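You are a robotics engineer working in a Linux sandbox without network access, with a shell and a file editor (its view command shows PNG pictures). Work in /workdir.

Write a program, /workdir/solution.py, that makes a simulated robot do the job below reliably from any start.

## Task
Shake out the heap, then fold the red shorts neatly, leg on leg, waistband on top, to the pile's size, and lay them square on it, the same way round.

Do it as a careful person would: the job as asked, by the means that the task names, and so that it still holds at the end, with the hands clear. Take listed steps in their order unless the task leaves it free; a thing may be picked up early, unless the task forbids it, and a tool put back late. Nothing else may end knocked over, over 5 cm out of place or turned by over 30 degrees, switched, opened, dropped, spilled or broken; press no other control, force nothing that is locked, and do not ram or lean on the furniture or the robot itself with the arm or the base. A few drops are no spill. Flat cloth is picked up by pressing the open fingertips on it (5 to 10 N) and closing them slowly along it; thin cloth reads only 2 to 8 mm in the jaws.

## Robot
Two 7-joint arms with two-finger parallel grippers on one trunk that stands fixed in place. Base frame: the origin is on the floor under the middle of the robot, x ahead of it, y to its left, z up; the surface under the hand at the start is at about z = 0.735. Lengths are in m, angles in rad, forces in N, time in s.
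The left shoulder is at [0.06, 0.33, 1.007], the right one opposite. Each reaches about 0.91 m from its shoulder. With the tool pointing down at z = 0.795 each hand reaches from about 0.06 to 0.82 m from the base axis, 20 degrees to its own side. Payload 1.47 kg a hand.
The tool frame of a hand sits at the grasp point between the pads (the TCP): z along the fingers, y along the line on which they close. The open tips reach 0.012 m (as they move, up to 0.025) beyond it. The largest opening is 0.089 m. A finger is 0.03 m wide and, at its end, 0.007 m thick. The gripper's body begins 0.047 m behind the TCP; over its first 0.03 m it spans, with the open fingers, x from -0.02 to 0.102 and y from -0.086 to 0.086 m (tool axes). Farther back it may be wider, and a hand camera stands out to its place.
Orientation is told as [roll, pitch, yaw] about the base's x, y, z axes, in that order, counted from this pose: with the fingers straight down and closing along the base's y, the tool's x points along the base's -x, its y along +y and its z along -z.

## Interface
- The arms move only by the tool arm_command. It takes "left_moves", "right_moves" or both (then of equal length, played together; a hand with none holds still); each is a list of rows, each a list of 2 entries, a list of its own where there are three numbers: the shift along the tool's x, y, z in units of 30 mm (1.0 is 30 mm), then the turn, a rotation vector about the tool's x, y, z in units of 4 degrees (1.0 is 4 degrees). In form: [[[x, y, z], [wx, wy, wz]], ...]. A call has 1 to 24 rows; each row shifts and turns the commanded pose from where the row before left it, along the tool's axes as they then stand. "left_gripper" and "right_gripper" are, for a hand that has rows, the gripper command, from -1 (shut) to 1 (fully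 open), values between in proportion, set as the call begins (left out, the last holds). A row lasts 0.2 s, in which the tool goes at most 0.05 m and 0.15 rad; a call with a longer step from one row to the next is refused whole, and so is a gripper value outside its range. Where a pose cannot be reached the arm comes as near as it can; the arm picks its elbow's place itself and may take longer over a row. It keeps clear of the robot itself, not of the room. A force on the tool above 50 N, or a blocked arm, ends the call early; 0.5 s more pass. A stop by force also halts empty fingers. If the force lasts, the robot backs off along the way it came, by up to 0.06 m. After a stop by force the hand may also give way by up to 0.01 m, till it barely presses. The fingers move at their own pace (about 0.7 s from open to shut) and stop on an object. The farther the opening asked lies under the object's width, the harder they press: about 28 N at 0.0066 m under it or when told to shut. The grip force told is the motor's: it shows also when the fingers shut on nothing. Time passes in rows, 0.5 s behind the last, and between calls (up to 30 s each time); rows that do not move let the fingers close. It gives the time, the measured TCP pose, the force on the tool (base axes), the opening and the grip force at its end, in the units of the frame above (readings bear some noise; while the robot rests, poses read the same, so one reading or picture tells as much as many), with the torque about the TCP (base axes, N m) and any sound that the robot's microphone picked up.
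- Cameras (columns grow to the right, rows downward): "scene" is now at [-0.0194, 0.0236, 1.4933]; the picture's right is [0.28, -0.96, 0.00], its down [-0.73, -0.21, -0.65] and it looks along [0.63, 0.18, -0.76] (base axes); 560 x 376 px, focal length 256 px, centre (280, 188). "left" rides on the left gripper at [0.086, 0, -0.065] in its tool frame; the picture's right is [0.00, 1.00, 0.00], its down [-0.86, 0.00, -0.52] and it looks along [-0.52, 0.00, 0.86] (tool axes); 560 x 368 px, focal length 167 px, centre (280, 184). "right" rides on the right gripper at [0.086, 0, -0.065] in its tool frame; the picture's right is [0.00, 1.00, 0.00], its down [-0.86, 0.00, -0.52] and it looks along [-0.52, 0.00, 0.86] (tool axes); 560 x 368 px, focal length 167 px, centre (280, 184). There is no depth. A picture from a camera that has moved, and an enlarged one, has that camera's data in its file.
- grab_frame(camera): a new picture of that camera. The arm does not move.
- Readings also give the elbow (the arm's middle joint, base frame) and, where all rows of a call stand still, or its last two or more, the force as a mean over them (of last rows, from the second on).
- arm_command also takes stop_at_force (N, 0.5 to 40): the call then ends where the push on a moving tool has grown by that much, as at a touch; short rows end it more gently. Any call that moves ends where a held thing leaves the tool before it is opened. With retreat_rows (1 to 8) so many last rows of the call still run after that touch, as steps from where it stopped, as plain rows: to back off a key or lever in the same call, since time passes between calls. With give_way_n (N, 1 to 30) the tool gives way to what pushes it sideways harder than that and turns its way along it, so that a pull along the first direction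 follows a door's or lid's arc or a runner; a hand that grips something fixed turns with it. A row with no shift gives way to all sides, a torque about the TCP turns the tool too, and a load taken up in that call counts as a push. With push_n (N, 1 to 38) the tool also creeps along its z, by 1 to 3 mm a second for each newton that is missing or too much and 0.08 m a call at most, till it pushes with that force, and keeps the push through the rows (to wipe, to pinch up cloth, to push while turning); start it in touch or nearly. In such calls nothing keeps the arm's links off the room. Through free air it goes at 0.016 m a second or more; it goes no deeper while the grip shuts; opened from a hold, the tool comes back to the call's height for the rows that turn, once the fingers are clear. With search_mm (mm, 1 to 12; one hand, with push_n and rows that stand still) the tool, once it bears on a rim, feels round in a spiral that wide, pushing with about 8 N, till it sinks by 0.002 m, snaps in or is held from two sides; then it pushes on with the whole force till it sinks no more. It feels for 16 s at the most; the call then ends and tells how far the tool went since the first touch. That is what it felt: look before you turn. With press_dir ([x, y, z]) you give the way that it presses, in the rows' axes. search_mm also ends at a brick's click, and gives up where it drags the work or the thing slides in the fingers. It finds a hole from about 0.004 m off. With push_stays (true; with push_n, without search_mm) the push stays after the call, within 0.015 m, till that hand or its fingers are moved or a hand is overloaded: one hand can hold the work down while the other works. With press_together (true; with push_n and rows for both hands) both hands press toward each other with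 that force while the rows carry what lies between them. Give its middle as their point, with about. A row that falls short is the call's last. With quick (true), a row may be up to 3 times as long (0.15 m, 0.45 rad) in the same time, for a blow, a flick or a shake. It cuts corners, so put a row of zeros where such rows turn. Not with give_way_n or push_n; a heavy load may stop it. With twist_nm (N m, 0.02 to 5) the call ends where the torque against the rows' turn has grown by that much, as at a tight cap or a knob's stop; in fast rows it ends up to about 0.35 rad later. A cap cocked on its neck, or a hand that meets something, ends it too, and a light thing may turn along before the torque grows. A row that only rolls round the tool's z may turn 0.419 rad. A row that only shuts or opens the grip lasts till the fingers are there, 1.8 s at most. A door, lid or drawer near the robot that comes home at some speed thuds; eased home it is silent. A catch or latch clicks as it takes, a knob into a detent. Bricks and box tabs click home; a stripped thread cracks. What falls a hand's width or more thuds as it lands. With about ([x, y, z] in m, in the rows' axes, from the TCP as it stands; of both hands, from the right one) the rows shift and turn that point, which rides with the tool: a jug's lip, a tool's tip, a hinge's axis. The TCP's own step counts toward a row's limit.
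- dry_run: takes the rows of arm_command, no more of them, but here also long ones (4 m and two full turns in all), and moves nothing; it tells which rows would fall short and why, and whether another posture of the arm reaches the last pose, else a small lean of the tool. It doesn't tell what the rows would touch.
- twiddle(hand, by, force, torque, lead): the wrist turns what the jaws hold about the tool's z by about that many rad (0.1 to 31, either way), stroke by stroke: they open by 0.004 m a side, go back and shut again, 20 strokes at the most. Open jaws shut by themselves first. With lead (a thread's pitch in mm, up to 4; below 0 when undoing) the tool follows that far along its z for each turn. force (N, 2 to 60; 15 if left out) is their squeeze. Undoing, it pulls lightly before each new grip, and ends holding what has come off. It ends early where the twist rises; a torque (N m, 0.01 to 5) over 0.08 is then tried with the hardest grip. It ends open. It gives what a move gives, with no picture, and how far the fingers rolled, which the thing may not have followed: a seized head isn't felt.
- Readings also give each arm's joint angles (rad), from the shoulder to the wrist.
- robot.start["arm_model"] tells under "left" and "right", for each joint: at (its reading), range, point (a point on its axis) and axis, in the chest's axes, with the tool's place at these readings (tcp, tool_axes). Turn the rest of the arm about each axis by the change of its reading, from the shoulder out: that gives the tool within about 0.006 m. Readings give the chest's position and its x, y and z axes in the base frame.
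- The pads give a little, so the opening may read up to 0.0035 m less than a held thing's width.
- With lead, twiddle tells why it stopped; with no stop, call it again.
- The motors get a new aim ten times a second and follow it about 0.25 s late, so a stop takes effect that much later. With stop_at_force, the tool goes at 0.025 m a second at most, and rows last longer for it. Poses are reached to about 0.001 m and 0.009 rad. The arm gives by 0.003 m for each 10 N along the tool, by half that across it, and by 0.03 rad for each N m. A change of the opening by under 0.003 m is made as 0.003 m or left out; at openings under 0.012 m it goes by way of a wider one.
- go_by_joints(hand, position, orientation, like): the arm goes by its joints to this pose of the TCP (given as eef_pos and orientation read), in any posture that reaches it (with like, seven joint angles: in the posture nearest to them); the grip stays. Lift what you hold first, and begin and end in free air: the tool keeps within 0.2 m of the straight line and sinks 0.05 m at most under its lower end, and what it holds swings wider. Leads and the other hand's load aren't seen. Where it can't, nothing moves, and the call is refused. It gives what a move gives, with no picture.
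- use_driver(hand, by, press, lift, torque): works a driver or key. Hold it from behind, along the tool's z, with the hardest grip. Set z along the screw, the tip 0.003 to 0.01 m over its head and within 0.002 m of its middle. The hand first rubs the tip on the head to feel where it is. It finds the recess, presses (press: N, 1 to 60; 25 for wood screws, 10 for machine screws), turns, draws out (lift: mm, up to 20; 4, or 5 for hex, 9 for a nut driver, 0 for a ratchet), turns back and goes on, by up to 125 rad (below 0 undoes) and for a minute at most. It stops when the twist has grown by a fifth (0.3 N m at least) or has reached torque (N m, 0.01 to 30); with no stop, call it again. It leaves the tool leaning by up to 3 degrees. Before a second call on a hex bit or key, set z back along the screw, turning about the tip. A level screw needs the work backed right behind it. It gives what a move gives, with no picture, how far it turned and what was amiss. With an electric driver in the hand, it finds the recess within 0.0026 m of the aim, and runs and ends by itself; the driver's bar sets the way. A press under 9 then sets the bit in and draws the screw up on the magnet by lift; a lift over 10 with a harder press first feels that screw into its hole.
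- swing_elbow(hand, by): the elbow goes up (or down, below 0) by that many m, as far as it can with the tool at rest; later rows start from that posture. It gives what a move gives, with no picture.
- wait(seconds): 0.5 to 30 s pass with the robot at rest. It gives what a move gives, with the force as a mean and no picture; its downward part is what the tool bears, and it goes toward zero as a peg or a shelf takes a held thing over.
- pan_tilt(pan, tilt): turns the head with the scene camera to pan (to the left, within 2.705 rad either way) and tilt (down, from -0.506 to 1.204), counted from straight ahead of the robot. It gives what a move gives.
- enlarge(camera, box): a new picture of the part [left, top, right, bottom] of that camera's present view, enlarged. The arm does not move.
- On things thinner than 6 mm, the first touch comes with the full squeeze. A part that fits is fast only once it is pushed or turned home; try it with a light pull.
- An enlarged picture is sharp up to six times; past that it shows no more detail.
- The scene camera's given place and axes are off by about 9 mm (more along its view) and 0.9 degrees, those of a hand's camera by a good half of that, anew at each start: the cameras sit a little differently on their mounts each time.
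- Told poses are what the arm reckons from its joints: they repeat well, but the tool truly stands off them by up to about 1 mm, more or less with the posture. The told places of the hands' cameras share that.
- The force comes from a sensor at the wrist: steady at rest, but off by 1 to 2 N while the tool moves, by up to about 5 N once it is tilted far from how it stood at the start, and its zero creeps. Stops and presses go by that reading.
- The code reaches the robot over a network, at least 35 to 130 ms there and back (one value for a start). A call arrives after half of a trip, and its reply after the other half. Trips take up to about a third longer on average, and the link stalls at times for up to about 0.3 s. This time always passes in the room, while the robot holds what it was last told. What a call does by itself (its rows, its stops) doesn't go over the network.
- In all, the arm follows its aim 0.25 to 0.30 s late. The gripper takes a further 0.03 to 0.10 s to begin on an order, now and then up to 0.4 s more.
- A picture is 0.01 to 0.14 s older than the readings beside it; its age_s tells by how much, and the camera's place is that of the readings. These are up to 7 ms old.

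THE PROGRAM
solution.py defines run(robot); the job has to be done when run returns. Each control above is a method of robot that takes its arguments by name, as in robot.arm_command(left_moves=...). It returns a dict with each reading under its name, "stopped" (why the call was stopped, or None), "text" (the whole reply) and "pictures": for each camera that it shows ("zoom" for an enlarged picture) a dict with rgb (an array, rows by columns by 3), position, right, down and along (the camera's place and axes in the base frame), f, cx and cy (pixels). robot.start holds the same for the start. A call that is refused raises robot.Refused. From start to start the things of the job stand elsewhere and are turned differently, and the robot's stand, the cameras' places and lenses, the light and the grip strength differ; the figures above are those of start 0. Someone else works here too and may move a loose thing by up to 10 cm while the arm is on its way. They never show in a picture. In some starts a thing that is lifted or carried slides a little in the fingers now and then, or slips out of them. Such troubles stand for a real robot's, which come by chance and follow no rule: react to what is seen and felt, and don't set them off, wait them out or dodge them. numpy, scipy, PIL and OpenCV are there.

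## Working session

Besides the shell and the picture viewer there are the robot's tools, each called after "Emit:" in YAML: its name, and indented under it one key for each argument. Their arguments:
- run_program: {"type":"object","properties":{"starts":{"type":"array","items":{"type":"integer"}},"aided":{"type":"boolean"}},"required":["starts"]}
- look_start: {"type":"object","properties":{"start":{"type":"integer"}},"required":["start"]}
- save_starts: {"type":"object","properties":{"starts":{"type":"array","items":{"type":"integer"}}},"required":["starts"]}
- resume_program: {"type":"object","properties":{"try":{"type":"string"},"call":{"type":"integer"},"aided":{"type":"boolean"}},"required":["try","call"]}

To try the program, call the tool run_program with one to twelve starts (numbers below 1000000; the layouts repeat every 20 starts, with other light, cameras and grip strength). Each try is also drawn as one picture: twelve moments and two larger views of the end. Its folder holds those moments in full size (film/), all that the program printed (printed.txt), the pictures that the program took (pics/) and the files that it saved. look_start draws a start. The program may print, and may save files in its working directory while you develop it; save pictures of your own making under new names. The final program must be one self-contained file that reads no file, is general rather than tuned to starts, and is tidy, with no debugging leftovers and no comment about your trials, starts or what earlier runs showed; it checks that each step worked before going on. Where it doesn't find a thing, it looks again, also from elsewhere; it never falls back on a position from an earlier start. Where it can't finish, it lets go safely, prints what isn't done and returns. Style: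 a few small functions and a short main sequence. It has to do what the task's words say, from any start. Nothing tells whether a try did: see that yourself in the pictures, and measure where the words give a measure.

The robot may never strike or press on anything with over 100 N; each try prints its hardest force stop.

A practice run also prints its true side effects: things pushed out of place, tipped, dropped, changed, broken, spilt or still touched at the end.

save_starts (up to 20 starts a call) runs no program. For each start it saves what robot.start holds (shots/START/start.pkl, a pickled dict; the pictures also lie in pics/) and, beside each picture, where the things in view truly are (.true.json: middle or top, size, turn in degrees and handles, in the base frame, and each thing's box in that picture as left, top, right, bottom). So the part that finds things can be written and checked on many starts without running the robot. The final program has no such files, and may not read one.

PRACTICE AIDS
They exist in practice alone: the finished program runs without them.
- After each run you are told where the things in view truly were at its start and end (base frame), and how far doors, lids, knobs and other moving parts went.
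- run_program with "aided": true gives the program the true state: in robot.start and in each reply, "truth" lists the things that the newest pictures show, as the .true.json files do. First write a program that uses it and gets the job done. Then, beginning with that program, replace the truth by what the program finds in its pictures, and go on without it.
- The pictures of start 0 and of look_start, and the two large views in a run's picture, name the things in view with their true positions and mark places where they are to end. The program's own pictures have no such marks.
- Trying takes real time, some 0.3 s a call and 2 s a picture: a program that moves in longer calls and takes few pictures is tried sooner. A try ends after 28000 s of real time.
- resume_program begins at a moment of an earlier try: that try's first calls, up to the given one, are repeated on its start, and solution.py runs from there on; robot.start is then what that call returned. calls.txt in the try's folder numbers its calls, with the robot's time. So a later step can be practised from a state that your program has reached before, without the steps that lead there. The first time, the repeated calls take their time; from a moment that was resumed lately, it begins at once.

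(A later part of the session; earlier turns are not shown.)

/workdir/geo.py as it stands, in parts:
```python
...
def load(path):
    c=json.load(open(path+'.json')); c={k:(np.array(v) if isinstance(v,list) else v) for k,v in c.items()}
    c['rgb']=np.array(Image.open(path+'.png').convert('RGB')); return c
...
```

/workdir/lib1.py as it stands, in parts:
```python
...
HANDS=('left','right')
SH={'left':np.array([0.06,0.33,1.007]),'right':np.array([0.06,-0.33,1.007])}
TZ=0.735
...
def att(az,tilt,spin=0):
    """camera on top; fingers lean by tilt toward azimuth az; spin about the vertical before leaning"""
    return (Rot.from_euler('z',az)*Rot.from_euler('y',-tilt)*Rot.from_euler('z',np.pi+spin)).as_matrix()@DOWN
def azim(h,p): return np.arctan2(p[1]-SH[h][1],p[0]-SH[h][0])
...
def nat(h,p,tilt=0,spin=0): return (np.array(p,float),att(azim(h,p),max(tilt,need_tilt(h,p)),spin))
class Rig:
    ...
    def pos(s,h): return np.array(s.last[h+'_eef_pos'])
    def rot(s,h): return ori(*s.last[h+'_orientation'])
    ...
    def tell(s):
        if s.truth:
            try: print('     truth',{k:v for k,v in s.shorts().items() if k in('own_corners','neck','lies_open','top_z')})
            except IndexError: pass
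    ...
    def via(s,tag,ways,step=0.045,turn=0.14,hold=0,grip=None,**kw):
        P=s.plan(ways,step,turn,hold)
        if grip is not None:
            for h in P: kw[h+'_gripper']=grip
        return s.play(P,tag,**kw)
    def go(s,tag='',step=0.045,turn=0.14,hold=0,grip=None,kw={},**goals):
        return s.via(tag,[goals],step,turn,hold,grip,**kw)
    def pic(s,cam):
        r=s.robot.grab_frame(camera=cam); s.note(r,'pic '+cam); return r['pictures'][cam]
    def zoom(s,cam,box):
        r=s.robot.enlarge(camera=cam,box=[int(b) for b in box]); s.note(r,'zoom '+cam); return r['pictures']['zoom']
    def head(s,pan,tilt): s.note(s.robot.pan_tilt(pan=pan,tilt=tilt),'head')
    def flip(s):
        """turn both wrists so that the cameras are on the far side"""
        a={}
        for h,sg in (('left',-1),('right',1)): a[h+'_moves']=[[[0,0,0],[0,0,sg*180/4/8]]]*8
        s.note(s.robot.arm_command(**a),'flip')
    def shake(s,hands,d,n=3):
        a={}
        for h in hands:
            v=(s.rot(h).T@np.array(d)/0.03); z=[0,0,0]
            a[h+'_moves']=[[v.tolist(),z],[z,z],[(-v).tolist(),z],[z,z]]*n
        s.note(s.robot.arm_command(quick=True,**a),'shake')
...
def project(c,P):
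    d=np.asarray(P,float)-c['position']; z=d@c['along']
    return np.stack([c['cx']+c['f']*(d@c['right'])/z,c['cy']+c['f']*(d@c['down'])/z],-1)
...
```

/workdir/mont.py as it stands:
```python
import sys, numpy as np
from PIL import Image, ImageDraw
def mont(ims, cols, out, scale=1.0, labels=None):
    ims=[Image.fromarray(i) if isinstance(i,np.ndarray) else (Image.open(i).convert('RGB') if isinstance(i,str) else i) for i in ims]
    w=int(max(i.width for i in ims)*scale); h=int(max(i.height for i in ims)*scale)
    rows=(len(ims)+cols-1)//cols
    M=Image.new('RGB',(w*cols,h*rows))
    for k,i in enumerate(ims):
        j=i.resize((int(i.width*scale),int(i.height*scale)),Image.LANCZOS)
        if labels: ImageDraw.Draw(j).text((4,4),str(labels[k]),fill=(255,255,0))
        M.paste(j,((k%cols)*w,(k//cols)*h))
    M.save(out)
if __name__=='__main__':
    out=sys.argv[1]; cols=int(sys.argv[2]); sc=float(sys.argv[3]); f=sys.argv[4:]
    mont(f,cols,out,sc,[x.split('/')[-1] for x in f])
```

View /workdir/view/a.png

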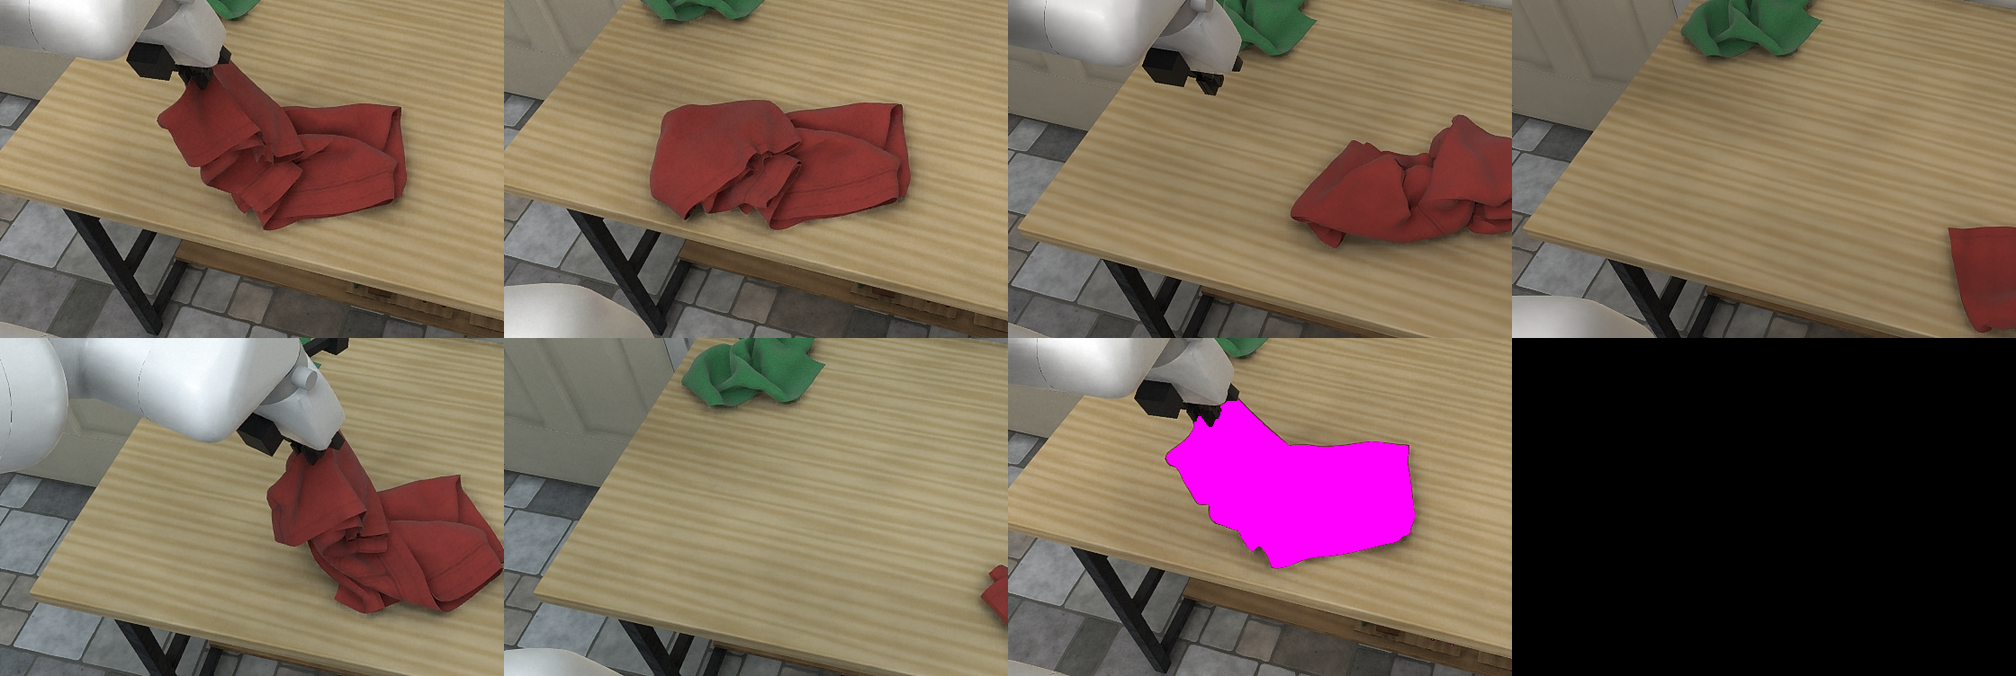

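```bash
cd /workdir; cat > vis1.py <<'E'
RES=0.0025
X1,Y1=1.1,0.9
GY,GX=np.meshgrid(Y1-RES*np.arange(720),X1-RES*np.arange(400))
def xy(px):
    px=np.asarray(px,float); return np.stack([X1-RES*px[...,1],Y1-RES*px[...,0]],-1)
def px(p):
    p=np.asarray(p,float); return np.stack([(Y1-p[...,1])/RES,(X1-p[...,0])/RES],-1)
def topview(c,z=TZ):
    uv=project(c,np.dstack([GX,GY,np.full_like(GX,z)])).astype(np.float32)-0.5
    return cv2.remap(cv2.GaussianBlur(c['rgb'],(0,0),0.7),uv[...,0],uv[...,1],cv2.INTER_LINEAR).astype(np.float32)
def disc(r):
    n=2*int(round(r/RES))+1; return cv2.getStructuringElement(cv2.MORPH_ELLIPSE,(n,n))
def blobs(mask,least):
    n,lab,st,_=cv2.connectedComponentsWithStats(mask.astype(np.uint8))
    return [(lab==i).astype(np.uint8) for i in 1+np.argsort(-st[1:,4]) if st[i,4]*RES**2>=least]
def outline(mask):
    return xy(max(cv2.findContours(mask,cv2.RETR_EXTERNAL,cv2.CHAIN_APPROX_NONE)[0],key=len)[:,0])
def fill(poly):
    return cv2.fillPoly(np.zeros(GX.shape,np.uint8),[np.round(px(poly)*16).astype(np.int32)],1,shift=4)
def redmask(top):
    m=(top[...,1]<0.58*top[...,0])&(top[...,2]<0.7*top[...,0])&(top[...,0]>25)
    return cv2.morphologyEx(cv2.morphologyEx(m.astype(np.uint8),cv2.MORPH_CLOSE,disc(0.003)),cv2.MORPH_OPEN,disc(0.005))
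def find_table(top):
    red=redmask(top)&(np.abs(GY)<0.6)
    ring=(cv2.dilate(red,disc(0.06))>0)&(cv2.dilate(red,disc(0.025))==0)
    sm=cv2.GaussianBlur(top,(0,0),1.5)+1
    feat=np.dstack([sm[...,1]/sm[...,0],sm[...,2]/sm[...,0],np.log(sm[...,0])])
    wood=(np.abs(feat-np.median(feat[ring],0))<[0.06,0.11,0.4]).all(-1)
    wood=cv2.morphologyEx(wood.astype(np.uint8),cv2.MORPH_OPEN,disc(0.015))
    top_=blobs(wood|red,0.1)[0]
    hull=cv2.convexHull(outline(top_).astype(np.float32))[:,0]
    return hull,wood
E
cat > t_table.py <<'E'
exec(open('lib1.py').read()); exec(open('vis1.py').read())
from mont import mont
ims=[]
for i in range(20):
    c=pickle.load(open(f'shots/{i}/start.pkl','rb'))['pictures']['scene']
    t=topview(c); hull,wood=find_table(t)
    o=t.astype(np.uint8).copy(); o[wood>0]=o[wood>0]//2+np.array([0,0,100],np.uint8)
    cv2.polylines(o,[px(hull).astype(np.int32)],True,(0,255,255),2); ims.append(o)
    print(i,hull.min(0).round(3),hull.max(0).round(3))
mont(ims,4,'view/all.png',0.55,list(range(20)))
E
python3 t_table.py
```

```text
0 [ 0.332 -0.632] [1.01  0.692]
1 [ 0.275 -0.692] [0.928 0.6  ]
2 [ 0.222 -0.532] [0.858 0.735]
3 [ 0.3   -0.702] [0.95  0.592]
4 [ 0.265 -0.748] [0.945 0.562]
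5 [ 0.328 -0.675] [0.965 0.6  ]
6 [ 0.33 -0.54] [0.972 0.735]
7 [ 0.205 -0.738] [0.86  0.565]
8 [ 0.28  -0.585] [0.935 0.71 ]
9 [ 0.3   -0.612] [0.972 0.698]
10 [ 0.338 -0.7  ] [1.005 0.59 ]
11 [ 0.29  -0.645] [0.95  0.652]
12 [ 0.302 -0.72 ] [0.978 0.588]
13 [ 0.295 -0.692] [0.96  0.612]
14 [ 0.272 -0.705] [0.925 0.595]
15 [ 0.282 -0.688] [0.952 0.62 ]
16 [ 0.292 -0.572] [0.952 0.732]
17 [ 0.332 -0.592] [1.    0.705]
18 [ 0.28  -0.652] [0.928 0.642]
19 [ 0.285 -0.63 ] [0.928 0.65 ]
```

View /workdir/view/all.png

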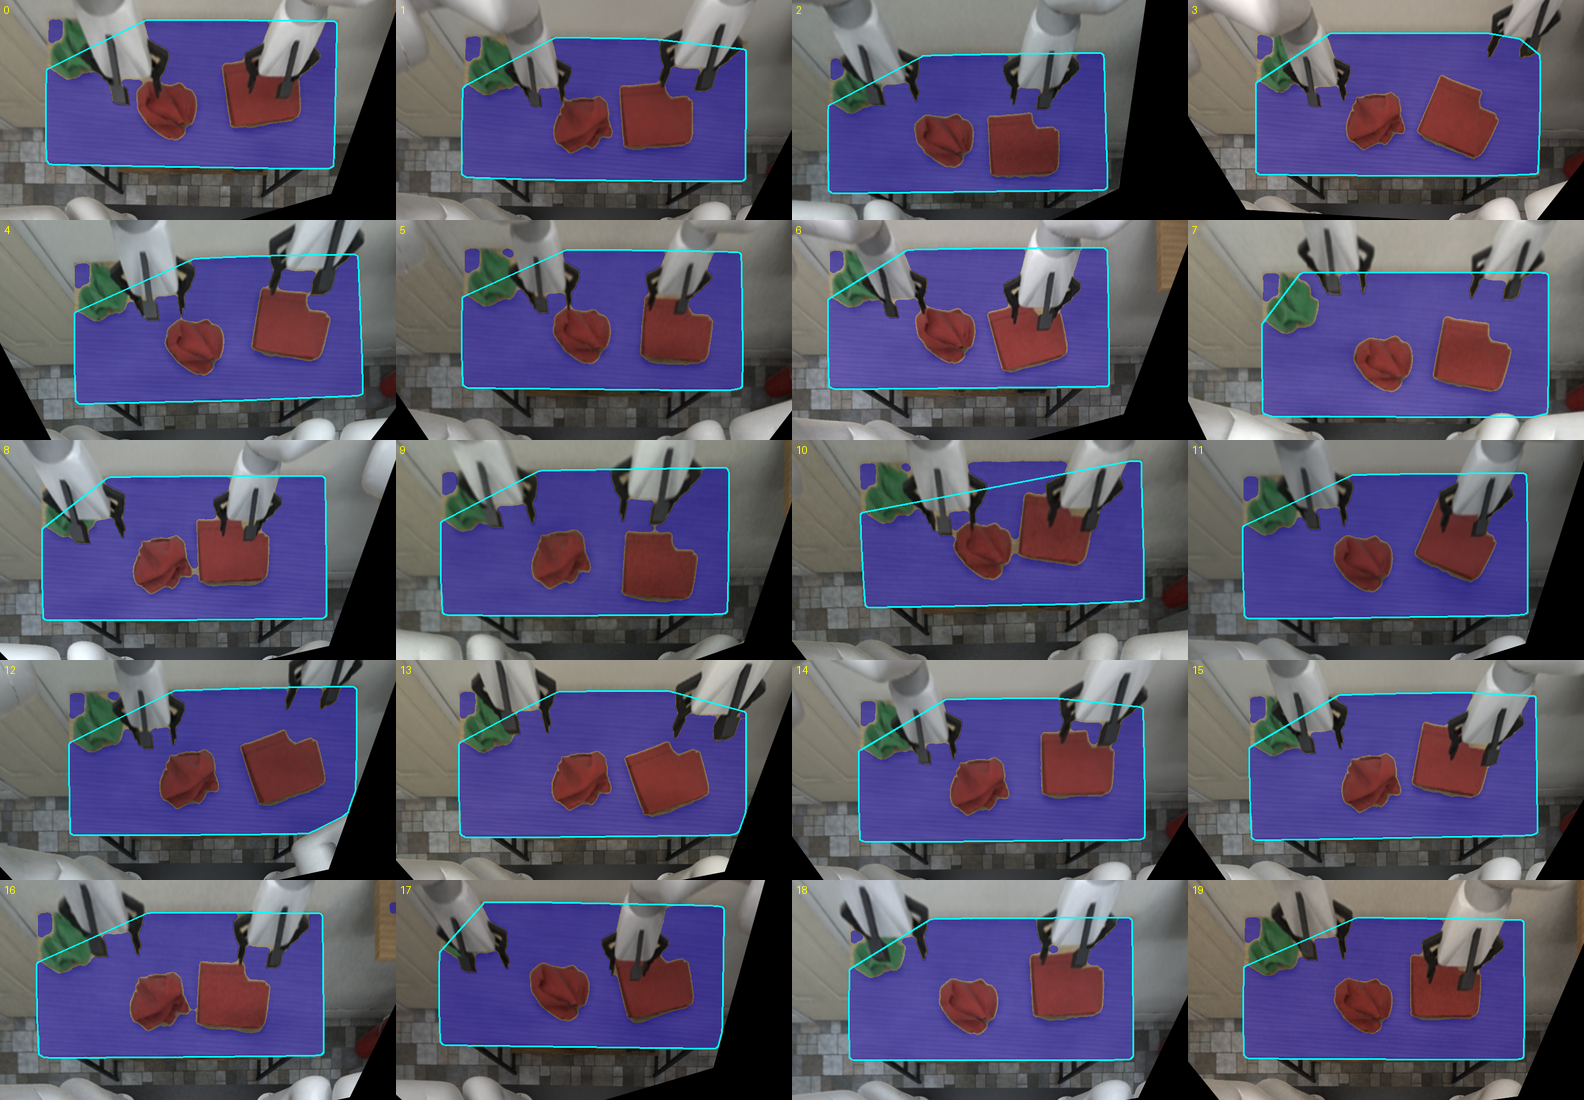

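```bash
cd /workdir; cat lib1.py vis1.py > solution.py; cat >> solution.py <<'E'
def tip_px(c,p,R):
    """pixel of the end of the shut fingers"""
    e=project(c,p+0.022*R[:,2]); d=project(c,p+0.032*R[:,2])-e; s=np.linalg.norm(d)/0.01; d/=np.linalg.norm(d)
    f=cv2.GaussianBlur(c['rgb'],(0,0),1.2).astype(float)
    dark=(f.max(-1)<0.45*np.percentile(f[...,0],75))&(f[...,0]<1.35*f[...,1]+6)
    dark=cv2.morphologyEx(dark.astype(np.uint8),cv2.MORPH_OPEN,np.ones((5,5)))
    n,lab,st,_=cv2.connectedComponentsWithStats(dark)
    if n<2: return None
    v,u=np.nonzero(lab==1+np.argmax(st[1:,4])); q=np.c_[u,v]+0.5; k=q@d
    m=q[k>k.max()-0.005*s].mean(0)
    return m+d*(k.max()-m@d)
def calibrate(g):
    obs=[]
    for l,r in (([0.45,0.42,0.88],[0.42,-0.02,0.92]),([0.62,0.2,0.92],[0.6,-0.2,0.9]),([0.42,0.1,0.93],[0.42,-0.42,0.88])):
        g.go('calib',left=(np.array(l),att(-1.1,0.9)),right=(np.array(r),att(1.1,0.9)),grip=-1,hold=1)
        c=g.cam
        for h in HANDS:
            u,v=project(c,g.pos(h)+0.01*g.rot(h)[:,2])
            z=g.zoom('scene',[u-47,v-31,u+47,v+31]); t=tip_px(z,g.pos(h),g.rot(h))
            obs.append((z,g.pos(h),g.rot(h),t))
    pickle.dump(obs,open('calib.pkl','wb'))
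    from scipy.optimize import least_squares
    def res(x):
        out=[x[:3]/0.006,x[3:]/0.01]
        for z,p,R,t in obs:
            if t is not None: out.append((project(fixed(z,x),p+0.022*R[:,2])-t)/z['f']/0.002)
        return np.concatenate(out)
    r=least_squares(res,np.zeros(6),loss='soft_l1'); print('calib',r.x.round(4),(r.fun[6:]*2).round(1))
    g.fix=r.x
def fixed(c,x):
    R=Rot.from_rotvec(x[3:]).as_matrix()
    return dict(c,position=c['position']+x[:3],right=R@c['right'],down=R@c['down'],along=R@c['along'])
def look(g,name):
    uv=project(g.cam,[[x,y,TZ] for x in (g.x0-0.05,g.x0+0.6) for y in (g.yp-0.1,g.y1)])
    lo=uv.min(0); hi=uv.max(0)
    z=fixed(g.zoom('scene',[max(0,lo[0]),max(0,lo[1]),min(560,hi[0]),min(376,hi[1])]),g.fix)
    top=topview(z,TZ+0.005); m=redmask(top)&(1-g.pile)
    g.k=getattr(g,'k',0)+1
    pickle.dump(dict(cam=z,truth=g.truth,pile=g.pile,hands={h:g.pos(h) for h in HANDS}),open(f'look{g.k:02d}_{name}.pkl','wb'))
    g.tell()
    return blobs(m,0.005)[0]
def reach_att(h,p,close,lim=0.625):
    """attitude at p with the jaws closing as nearly along azimuth close as the reach allows"""
    best=None
    for dev in np.radians(np.arange(-90,91,10)):
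        for sg in (1,-1):
            az=close+dev+sg*np.pi/2
            off=(az-azim(h,p)+np.pi)%(2*np.pi)-np.pi
            if abs(off)>1.9: continue
            for t in np.radians(np.arange(0,51,5)):
                R=att(az,t); w=np.array([p[0],p[1],TZ+0.02])-0.2468*R[:,2]-SH[h]; a=w@R[:,2]
                d=np.hypot(a,np.sqrt(w@w-a*a)-0.076)
                cost=abs(dev)+0.8*t+100*max(0,d-lim)+0.01*abs(off)
                if best is None or cost<best[0]: best=(cost,R)
    return best[1]
def pinch(g,spots,opening=0.3,force=7):
    poses={h:(p,reach_att(h,p,c)) for h,(p,c) in spots.items()}
    g.via('over',[{h:np.r_[g.pos(h)[:2],max(g.pos(h)[2],0.9)] for h in poses},{h:(np.r_[p[:2],TZ+0.13],R) for h,(p,R) in poses.items()},{h:(np.r_[p[:2],TZ+0.03]-0.01*R[:,2],R) for h,(p,R) in poses.items()}],grip=opening)
    g.go('press',hold=4,kw=dict(push_n=force),**{h:None for h in poses})
    for k in (opening/2-0.5,-1):
        g.go('close',grip=float(k),kw=dict(push_n=force),**{h:None for h in poses})
    return all(g.last[h+'_opening']>0.001 for h in poses)
def end_of(mask,d):
    P=xy(np.argwhere(mask)[:,::-1]); k=P@d
    tip=P[k>k.max()-0.004].mean(0); near=P[np.linalg.norm(P-tip,axis=1)<0.06].mean(0)
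    u=(near-tip)/np.linalg.norm(near-tip)
    return tip,u
def swing_lay(g):
    xs=g.x0+0.17; ye=min(g.y1-0.05,g.yp+0.72); ys=ye-0.64
    g.via('lift',[dict(left=g.pos('left')+[0,0,0.15]),dict(left=nat('left',[xs,ys,1.4],1.0))])
    g.shake(['left'],[0,0,-0.08],2)
    g.via('lay',[dict(left=nat('left',[xs,ys+0.03,1.36],0.9)),dict(left=(np.array([xs,ye,0.81]),att(0,0.1)))])
def two_lay(g,width):
    yc=min(g.yp+0.35,g.y1-0.33); x=g.x0+0.33
    def both(x,z,w,t): return dict(left=(np.array([x,yc+w/2,z]),att(-0.5,t)),right=(np.array([x,yc-w/2,z]),att(0.8,t)))
    g.via('lift',[{h:g.pos(h)+[0,0,0.1] for h in HANDS},both(x-0.1,1.22,width-0.05,1.0)])
    g.via('stretch',[both(x-0.1,1.22,width+0.14,1.0)],stop_at_force=5)
    width=g.pos('left')[1]-g.pos('right')[1]-0.008; print('width',width); g.tell()
    g.go('ease',**both(x-0.1,1.22,width-0.01,1.0))
    g.shake(HANDS,[0,0,-0.08],2)
    g.pic('scene'); g.tell()
    g.via('lay',[both(x+0.05,1.2,width,1.1),both(max(g.x0-0.03,0.22),0.79,width,0.5)])
def run(robot):
    g=Rig(robot)
    g.flip()
    g.head(0.1,0.9)
    g.cam=g.pic('scene')
    calibrate(g)
    g.go('park',left=nat('left',[0.33,0.62,1.05]),right=nat('right',[0.33,-0.55,1.05]),grip=0.3)
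    g.cam=fixed(g.pic('scene'),g.fix); top=topview(g.cam)
    hull,_=find_table(top); g.x0=hull[:,0].min(); g.y1=hull[:,1].max()
    b=blobs(redmask(top)&fill(hull),0.01)[:2]
    b.sort(key=lambda m:outline(m)[:,1].mean()); g.pile=cv2.dilate(b[0],disc(0.012)); g.yp=outline(b[0])[:,1].max()
    print('table',g.x0,g.y1,g.yp)
    for h,p in (('pile',outline(b[0]).mean(0)),):
        u,v=project(g.cam,np.r_[p,TZ]); z=fixed(g.zoom('scene',[u-80,v-54,u+80,v+54]),g.fix)
        pickle.dump(dict(cam=z,truth=g.truth),open('pile.pkl','wb'))
    heap=outline(blobs(redmask(topview(g.cam,0.78))&cv2.dilate(b[1],disc(0.03)),0.01)[0]).mean(0)
    R=nat('left',np.r_[heap,0.8])[1]
    g.via('over',[dict(left=(np.r_[heap,0.93],R)),dict(left=np.r_[heap,0.81])])
    g.go('close',left=None,grip=-1)
    for i in range(4):
        swing_lay(g)
        m=look(g,'tail'); tip,u=end_of(m,np.array([0,-1.]))
        L=np.linalg.norm(np.r_[tip,TZ]-g.pos('left')); print('LENGTH',L,tip,u)
        spot=(tip+0.018*u,np.arctan2(u[1],u[0]))
        if i>=1 and L>0.585 or i==3:
            if pinch(g,{'right':spot}): break
        g.go('open',left=None,grip=0.3)
        pinch(g,{'left':spot})
    two_lay(g,L-0.02)
    m=look(g,'tri'); g.pic('scene')
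    tip,u=end_of(m,np.array([1.,0])); 
    h=min(HANDS,key=lambda h:abs(g.pos(h)[1]-tip[1])); o=HANDS[h=='left']
    print('apex',tip,h)
    g.go('open',grip=0.3,**{h:None})
    pinch(g,{h:(tip+0.018*u,np.arctan2(u[1],u[0]))})
    two_lay(g,np.linalg.norm(g.pos('left')-g.pos('right')))
    look(g,'held')
    g.go('open',grip=0.3,left=None,right=None)
    g.via('park',[{h:g.pos(h)+[0,0,0.1] for h in HANDS},dict(left=nat('left',[0.33,0.62,1.05]),right=nat('right',[0.33,-0.55,1.05]))])
    look(g,'free')
E
python3 -c "import ast;ast.parse(open('solution.py').read())"
```

```text
(no output)
```

Emit:
run_program:
  starts: [0,1,2,3,4,5,6,7,8,9,10,12]
  aided: true

```text
start 0: the program ran to its end; ended at 117 s after 57 calls; force stops 0; side effects: none; picture: runs/005_start0/film.png
truly, at the start (base frame, m): red football shorts middle [0.581, 0.169, 0.768], its own corners (two of the hem, then the upper outer ends) [[0.53, 0.179, 0.736], [0.535, 0.061, 0.736], [0.644, 0.047, 0.739], [0.671, 0.197, 0.738]], the middle of its top edge [0.6, 0.092, 0.736], 18% lying open; folded red shorts middle [0.667, -0.266, 0.759], turned -79.0 degrees; folded red shorts middle [0.661, -0.261, 0.743], turned -81.0 degrees
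truly, at the end (base frame, m): red football shorts middle [0.548, 0.588, 0.75], its own corners (two of the hem, then the upper outer ends) [[0.312, 0.584, 0.68], [0.418, 0.608, 0.736], [0.444, 0.506, 0.749], [0.694, 0.7, 0.757]], the middle of its top edge [0.548, 0.6, 0.751], 26% lying open
truly, parts that move: light switch rocker turns from -7 (shut) to 7 (open) degrees: 7 at the start, 7 to 7 on the way, 7 at the end
54, 0.719]], 'lies_open': 0.4, 'neck': [0.402, 0.09, 0.755]}
#42 [pic scene]
apex [0.580625 0.04375 ] right
#43 [open] t=86.5 w=925 l:[0.298, 0.56, 0.79] F=[-0.2, -0.6, -2.2] op=0.0043 r:[0.298, -0.044, 0.792] F=[-0.3, -1.4, 0.1] op=0.0573 
#44 [over] t=90.5 w=966 l:[0.298, 0.561, 0.79] F=[-0.3, 0.1, -2.7] op=0.0043 r:[0.565, 0.05, 0.775] F=[0.1, 0.3, -0.1] op=0.0573 
#45 [press] t=92.1 w=980 l:[0.298, 0.56, 0.79] F=[-0.2, 0.0, -2.6] op=0.0043 r:[0.564, 0.051, 0.759] F=[0.2, -0.2, 0.1] op=0.0573 
#46 [close] t=93.3 w=989 l:[0.298, 0.56, 0.79] F=[-0.2, 0.1, -2.6] op=0.0043 r:[0.564, 0.051, 0.76] F=[0.2, -1.3, 4.9] op=0.0293 
#47 [close] t=94.8 w=1001 l:[0.298, 0.56, 0.79] F=[-0.2, 0.2, -2.6] op=0.0043 r:[0.564, 0.052, 0.759] F=[-1.5, -0.5, 8.2] op=0.0 
#48 [lift] t=98.2 w=1033 l:[0.558, 0.52, 1.221] F=[-0.5, 0.4, -2.1] op=0.0043 r:[0.559, -0.005, 1.217] F=[-0.5, -2.2, 0.6] op=0.0 
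#49 [stretch] t=102.6 w=1070 l:[0.557, 0.615, 1.219] F=[-0.5, 0.2, -2.5] op=0.0043 r:[0.558, -0.099, 1.219] F=[-0.2, -2.2, 0.8] op=0.0 
width 0.7064999999999999
     truth {'top_z': 1.232, 'own_corners': [[0.566, 0.61, 1.216], [0.313, 0.57, 0.665], [0.313, 0.462, 0.673], [0.509, 0.601, 0.774]], 'lies_open': 0.15, 'neck': [0.356, 0.532, 0.75]}
#50 [ease] t=103.5 w=1078 l:[0.557, 0.605, 1.22] F=[-0.5, 0.2, -2.6] op=0.0043 r:[0.558, -0.091, 1.22] F=[-0.2, -2.4, 0.8] op=0.0 
#51 [shake] t=106.6 w=1109 l:[0.557, 0.606, 1.22] F=[-0.3, 0.2, -2.0] op=0.0043 r:[0.558, -0.091, 1.218] F=[-0.5, -2.3, 0.7] op=0.0 
#52 [pic scene]
     truth {'top_z': 1.234, 'own_corners': [[0.566, 0.6, 1.217], [0.322, 0.593, 0.667], [0.317, 0.487, 0.667], [0.543, 0.626, 0.772]], 'lies_open': 0.16, 'neck': [0.375, 0.572, 0.752]}
#53 [lay] t=111.6 w=1157 l:[0.297, 0.611, 0.791] F=[0.4, 0.1, -0.3] op=0.0043 r:[0.299, -0.096, 0.79] F=[-0.6, -1.3, 0.2] op=0.0 
#54 [zoom scene]
     truth {'top_z': 0.795, 'own_corners': [[0.303, 0.606, 0.783], [0.418, 0.608, 0.736], [0.444, 0.506, 0.748], [0.694, 0.7, 0.757]], 'lies_open': 0.26, 'neck': [0.547, 0.601, 0.75]}
#55 [open] t=112.9 w=1167 l:[0.297, 0.611, 0.79] F=[-0.1, 0.3, -0.3] op=0.0581 r:[0.299, -0.096, 0.79] F=[-0.3, -1.3, 0.0] op=0.0573 
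#56 [park] t=116.7 w=1179 l:[0.331, 0.621, 1.049] F=[-0.2, 0.4, 0.0] op=0.0581 r:[0.331, -0.551, 1.05] F=[0.2, -0.4, 0.1] op=0.0573 
#57 [zoom scene]
     truth {'top_z': 0.791, 'own_corners': [[0.312, 0.584, 0.68], [0.418, 0.608, 0.736], [0.444, 0.506, 0.749], [0.694, 0.7, 0.757]], 'lies_open': 0.26, 'neck': [0.548, 0.6, 0.751]}

start 1: the program ran to its end; ended at 158 s after 85 calls; force stops 0; side effects: none; picture: runs/005_start1/film.png
truly, at the start (base frame, m): red football shorts middle [0.529, 0.051, 0.768], its own corners (two of the hem, then the upper outer ends) [[0.58, 0.042, 0.736], [0.575, 0.159, 0.736], [0.466, 0.173, 0.739], [0.439, 0.024, 0.738]], the middle of its top edge [0.51, 0.128, 0.736], 18% lying open; folded red shorts middle [0.579, -0.278, 0.759], turned -83.0 degrees; folded red shorts middle [0.572, -0.276, 0.743], turned -86.0 degrees
truly, at the end (base frame, m): red football shorts middle [0.41, -0.007, 0.753], its own corners (two of the hem, then the upper outer ends) [[0.666, -0.035, 0.748], [0.357, 0.033, 0.737], [0.382, 0.054, 0.736], [0.478, 0.028, 0.741]], the middle of its top edge [0.432, 0.049, 0.736], 26% lying open
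op=0.0576 
#72 [over] t=131.7 w=591 l:[0.386, 0.262, 0.985] F=[-1.6, 1.3, 0.9] op=0.0 r:[0.502, -0.06, 0.779] F=[-0.2, -0.6, 3.6] op=0.0579 
     SHORT right 0.009 0.04 [0.047, 0.511, 0.538, 2.025, -0.449, 0.726, -0.613]
#73 [press] t=133.3 w=616 l:[0.386, 0.262, 0.985] F=[-1.4, 1.4, 0.9] op=0.0 r:[0.502, -0.06, 0.776] F=[0.3, -1.1, 5.4] op=0.0584 
#74 [close] t=134.3 w=635 l:[0.386, 0.262, 0.986] F=[-1.3, 1.3, 0.8] op=0.0 r:[0.503, -0.06, 0.776] F=[0.8, -2.0, 6.6] op=0.0288 
#75 [close] t=136.2 w=668 l:[0.386, 0.262, 0.986] F=[-1.4, 1.3, 0.7] op=0.0 r:[0.503, -0.061, 0.774] F=[0.4, -2.4, 6.8] op=0.0035 
#76 [lift] t=139.4 w=718 l:[0.421, 0.42, 1.22] F=[-1.6, 1.2, 0.7] op=0.0 r:[0.419, 0.067, 1.216] F=[-0.4, -0.1, -2.9] op=0.0035 
#77 [stretch] t=144.7 w=770 l:[0.42, 0.514, 1.221] F=[-1.7, 1.5, 1.0] op=0.0 r:[0.419, -0.03, 1.22] F=[0.1, -0.2, -3.0] op=0.0035 
width 0.5357999999999999
     truth {'top_z': 1.243, 'own_corners': [[0.515, -0.052, 0.779], [0.416, 0.067, 1.036], [0.454, 0.063, 0.965], [0.417, 0.022, 0.82]], 'lies_open': 0.11, 'neck': [0.419, 0.047, 0.936]}
#78 [ease] t=145.5 w=778 l:[0.419, 0.505, 1.22] F=[-1.5, 1.4, 0.8] op=0.0 r:[0.42, -0.02, 1.221] F=[-0.2, 0.0, -2.3] op=0.0035 
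#79 [shake] t=148.5 w=809 l:[0.42, 0.505, 1.219] F=[-1.7, 1.1, 0.8] op=0.0 r:[0.42, -0.02, 1.22] F=[-0.3, 0.0, -2.4] op=0.0032 
#80 [pic scene]
     truth {'top_z': 1.243, 'own_corners': [[0.512, -0.048, 0.778], [0.424, 0.067, 1.033], [0.447, 0.058, 0.961], [0.426, 0.035, 0.818]], 'lies_open': 0.11, 'neck': [0.432, 0.05, 0.933]}
#81 [lay] t=152.4 w=857 l:[0.27, 0.51, 0.846] F=[-1.4, 1.6, 0.5] op=0.0 r:[0.25, -0.025, 0.823] F=[0.6, 0.0, -0.4] op=0.0032 
     SHORT left 0.075 0.09 [-3.067, 2.054, 1.6, 2.84, -1.307, 1.587, -0.667]
     SHORT right 0.045 0.06 [-0.047, -0.347, 1.456, 2.735, 2.079, 0.005, -1.398]
#82 [zoom scene]
     truth {'top_z': 0.836, 'own_corners': [[0.667, -0.036, 0.748], [0.359, 0.034, 0.737], [0.382, 0.054, 0.736], [0.478, 0.028, 0.74]], 'lies_open': 0.24, 'neck': [0.432, 0.049, 0.736]}
#83 [open] t=153.8 w=873 l:[0.27, 0.51, 0.846] F=[-1.1, 1.4, 0.7] op=0.0579 r:[0.25, -0.024, 0.824] F=[0.0, -0.2, -0.1] op=0.0576 
#84 [park] t=158.0 w=902 l:[0.33, 0.62, 1.051] F=[0.4, -0.4, -0.1] op=0.0579 r:[0.329, -0.551, 1.051] F=[-0.3, -0.1, 0.0] op=0.0576 
#85 [zoom scene]
     truth {'top_z': 0.802, 'own_corners': [[0.666, -0.035, 0.748], [0.357, 0.033, 0.737], [0.382, 0.054, 0.736], [0.478, 0.028, 0.741]], 'lies_open': 0.26, 'neck': [0.432, 0.049, 0.736]}

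start 2: the program ran to its end; ended at 167 s after 84 calls; force stops 1, the hardest at 50 N; side effects: none; picture: runs/005_start2/film.png
truly, at the start (base frame, m): red football shorts middle [0.481, 0.219, 0.768], its own corners (two of the hem, then the upper outer ends) [[0.43, 0.229, 0.736], [0.435, 0.111, 0.736], [0.544, 0.097, 0.739], [0.571, 0.246, 0.738]], the middle of its top edge [0.5, 0.142, 0.736], 18% lying open; folded red shorts middle [0.451, -0.158, 0.759], turned -86.0 degrees; folded red shorts middle [0.444, -0.158, 0.743], turned -88.0 degrees
truly, at the end (base frame, m): red football shorts middle [0.433, 0.042, 0.765], its own corners (two of the hem, then the upper outer ends) [[0.394, 0.033, 0.737], [0.229, -0.054, 0.684], [0.578, -0.073, 0.772], [0.473, 0.153, 0.738]], the middle of its top edge [0.594, 0.05, 0.736], 28% lying open
], [0.571, 0.246, 0.738]], 'lies_open': 0.18, 'neck': [0.5, 0.142, 0.736]}
#69 [pic scene]
apex [0.47318182 0.14090909] right
#70 [open] t=137.9 w=520 l:[0.22, 0.679, 0.79] F=[0.0, -0.2, -0.1] op=0.0 r:[0.22, 0.016, 0.789] F=[0.0, -0.2, 0.1] op=0.0577 
#71 [over] t=140.9 w=534 l:[0.22, 0.679, 0.79] F=[0.1, -0.5, -0.1] op=0.0 r:[0.456, 0.143, 0.775] F=[0.2, -0.3, 0.3] op=0.0577 
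#72 [press] t=142.5 w=560 l:[0.22, 0.679, 0.79] F=[0.2, -0.5, -0.2] op=0.0 r:[0.455, 0.143, 0.769] F=[-0.4, -0.4, 3.6] op=0.0577 
#73 [close] t=144.2 w=584 l:[0.22, 0.679, 0.79] F=[-0.1, -0.5, 0.2] op=0.0 r:[0.457, 0.143, 0.77] F=[0.9, -1.8, 6.6] op=0.0292 
#74 [close] t=145.8 w=615 l:[0.22, 0.679, 0.79] F=[0.0, -0.4, 0.1] op=0.0 r:[0.455, 0.144, 0.771] F=[-0.7, 0.1, 8.2] op=0.0085 
#75 [lift] t=148.9 w=659 l:[0.377, 0.614, 1.221] F=[-0.1, -0.9, -0.3] op=0.0 r:[0.379, 0.081, 1.216] F=[-0.3, -0.4, -1.7] op=0.0067 
#76 [stretch] t=153.4 w=702 l:[0.378, 0.711, 1.219] F=[0.1, -0.8, -0.3] op=0.0 r:[0.377, -0.015, 1.219] F=[-0.3, -0.3, -2.0] op=0.0067 
width 0.7173
     truth {'top_z': 1.228, 'own_corners': [[0.367, 0.045, 0.737], [0.361, 0.006, 1.162], [0.406, -0.083, 0.841], [0.446, 0.149, 0.736]], 'lies_open': 0.15, 'neck': [0.485, 0.01, 0.768]}
#77 [ease] t=154.3 w=711 l:[0.377, 0.702, 1.22] F=[-0.2, -0.8, -0.3] op=0.0 r:[0.378, -0.006, 1.22] F=[-0.3, -0.5, -1.9] op=0.0067 
#78 [shake] t=156.7 w=742 l:[0.378, 0.701, 1.221] F=[-0.5, -0.8, -0.3] op=0.0 r:[0.378, -0.007, 1.221] F=[-0.4, -0.4, -1.7] op=0.0067 
#79 [pic scene]
     truth {'top_z': 1.231, 'own_corners': [[0.369, 0.04, 0.737], [0.363, 0.013, 1.163], [0.394, -0.074, 0.841], [0.435, 0.148, 0.737]], 'lies_open': 0.14, 'neck': [0.489, 0.018, 0.77]}
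#80 [lay] t=161.1 w=809 l:[0.22, 0.706, 0.789] F=[0.0, -0.2, 0.5] op=0.0 r:[0.22, -0.011, 0.79] F=[0.7, -0.3, 0.6] op=0.0067 
#81 [zoom scene]
     truth {'top_z': 0.814, 'own_corners': [[0.394, 0.033, 0.737], [0.201, -0.031, 0.718], [0.578, -0.073, 0.772], [0.473, 0.153, 0.738]], 'lies_open': 0.27, 'neck': [0.594, 0.05, 0.736]}
#82 [open] t=162.6 w=828 l:[0.219, 0.706, 0.79] F=[0.2, -0.7, 0.2] op=0.0585 r:[0.22, -0.011, 0.79] F=[0.1, -0.4, 0.4] op=0.0573 
#83 [park] t=166.9 w=836 l:[0.33, 0.62, 1.05] F=[0.1, 0.3, 0.2] op=0.0585 r:[0.328, -0.552, 1.049] F=[0.2, -0.2, 0.3] op=0.0573 
#84 [zoom scene]
     truth {'top_z': 0.814, 'own_corners': [[0.394, 0.033, 0.737], [0.229, -0.054, 0.684], [0.578, -0.073, 0.772], [0.473, 0.153, 0.738]], 'lies_open': 0.28, 'neck': [0.594, 0.05, 0.736]}

start 3: the program crashed; ended at 112 s after 57 calls; force stops 0; side effects: shorts on the floor; picture: runs/005_start3/film.png
truly, at the start (base frame, m): red football shorts middle [0.529, 0.051, 0.768], its own corners (two of the hem, then the upper outer ends) [[0.58, 0.041, 0.736], [0.575, 0.159, 0.736], [0.466, 0.173, 0.739], [0.439, 0.024, 0.738]], the middle of its top edge [0.51, 0.128, 0.736], 18% lying open; folded red shorts middle [0.543, -0.327, 0.759], turned -110.0 degrees; folded red shorts middle [0.548, -0.313, 0.743], turned -113.0 degrees
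truly, at the end (base frame, m): red football shorts middle [0.454, 0.67, 0.028], its own corners (two of the hem, then the upper outer ends) [[0.721, 0.671, 0.022], [0.427, 0.641, 0.001], [0.311, 0.563, 0.001], [0.481, 0.725, 0.001]], the middle of its top edge [0.309, 0.696, 0.002], 27% lying open; folded red shorts middle [0.543, -0.327, 0.759], turned -110.0 degrees; folded red shorts middle [0.548, -0.313, 0.743], turned -113.0 degrees
truly, parts that move: light switch rocker turns from -7 (shut) to 7 (open) degrees: 7 at the start, 7 to 7 on the way, 7 at the end
, -0.2] op=0.0291 
#47 [close] t=90.9 w=1028 l:[0.255, 0.547, 0.791] F=[0.5, 1.1, -2.6] op=0.0038 r:[0.291, -0.11, 0.812] F=[0.0, 0.2, -0.2] op=0.0 
#48 [lift] t=94.8 w=1072 l:[0.514, 0.521, 1.22] F=[0.4, 1.6, -2.6] op=0.0038 r:[0.514, -0.089, 1.22] F=[-0.2, 0.3, -0.7] op=0.0 
#49 [stretch] t=99.4 w=1117 l:[0.514, 0.614, 1.22] F=[0.6, 1.0, -2.7] op=0.0038 r:[0.515, -0.184, 1.219] F=[0.1, 0.2, -0.7] op=0.0 
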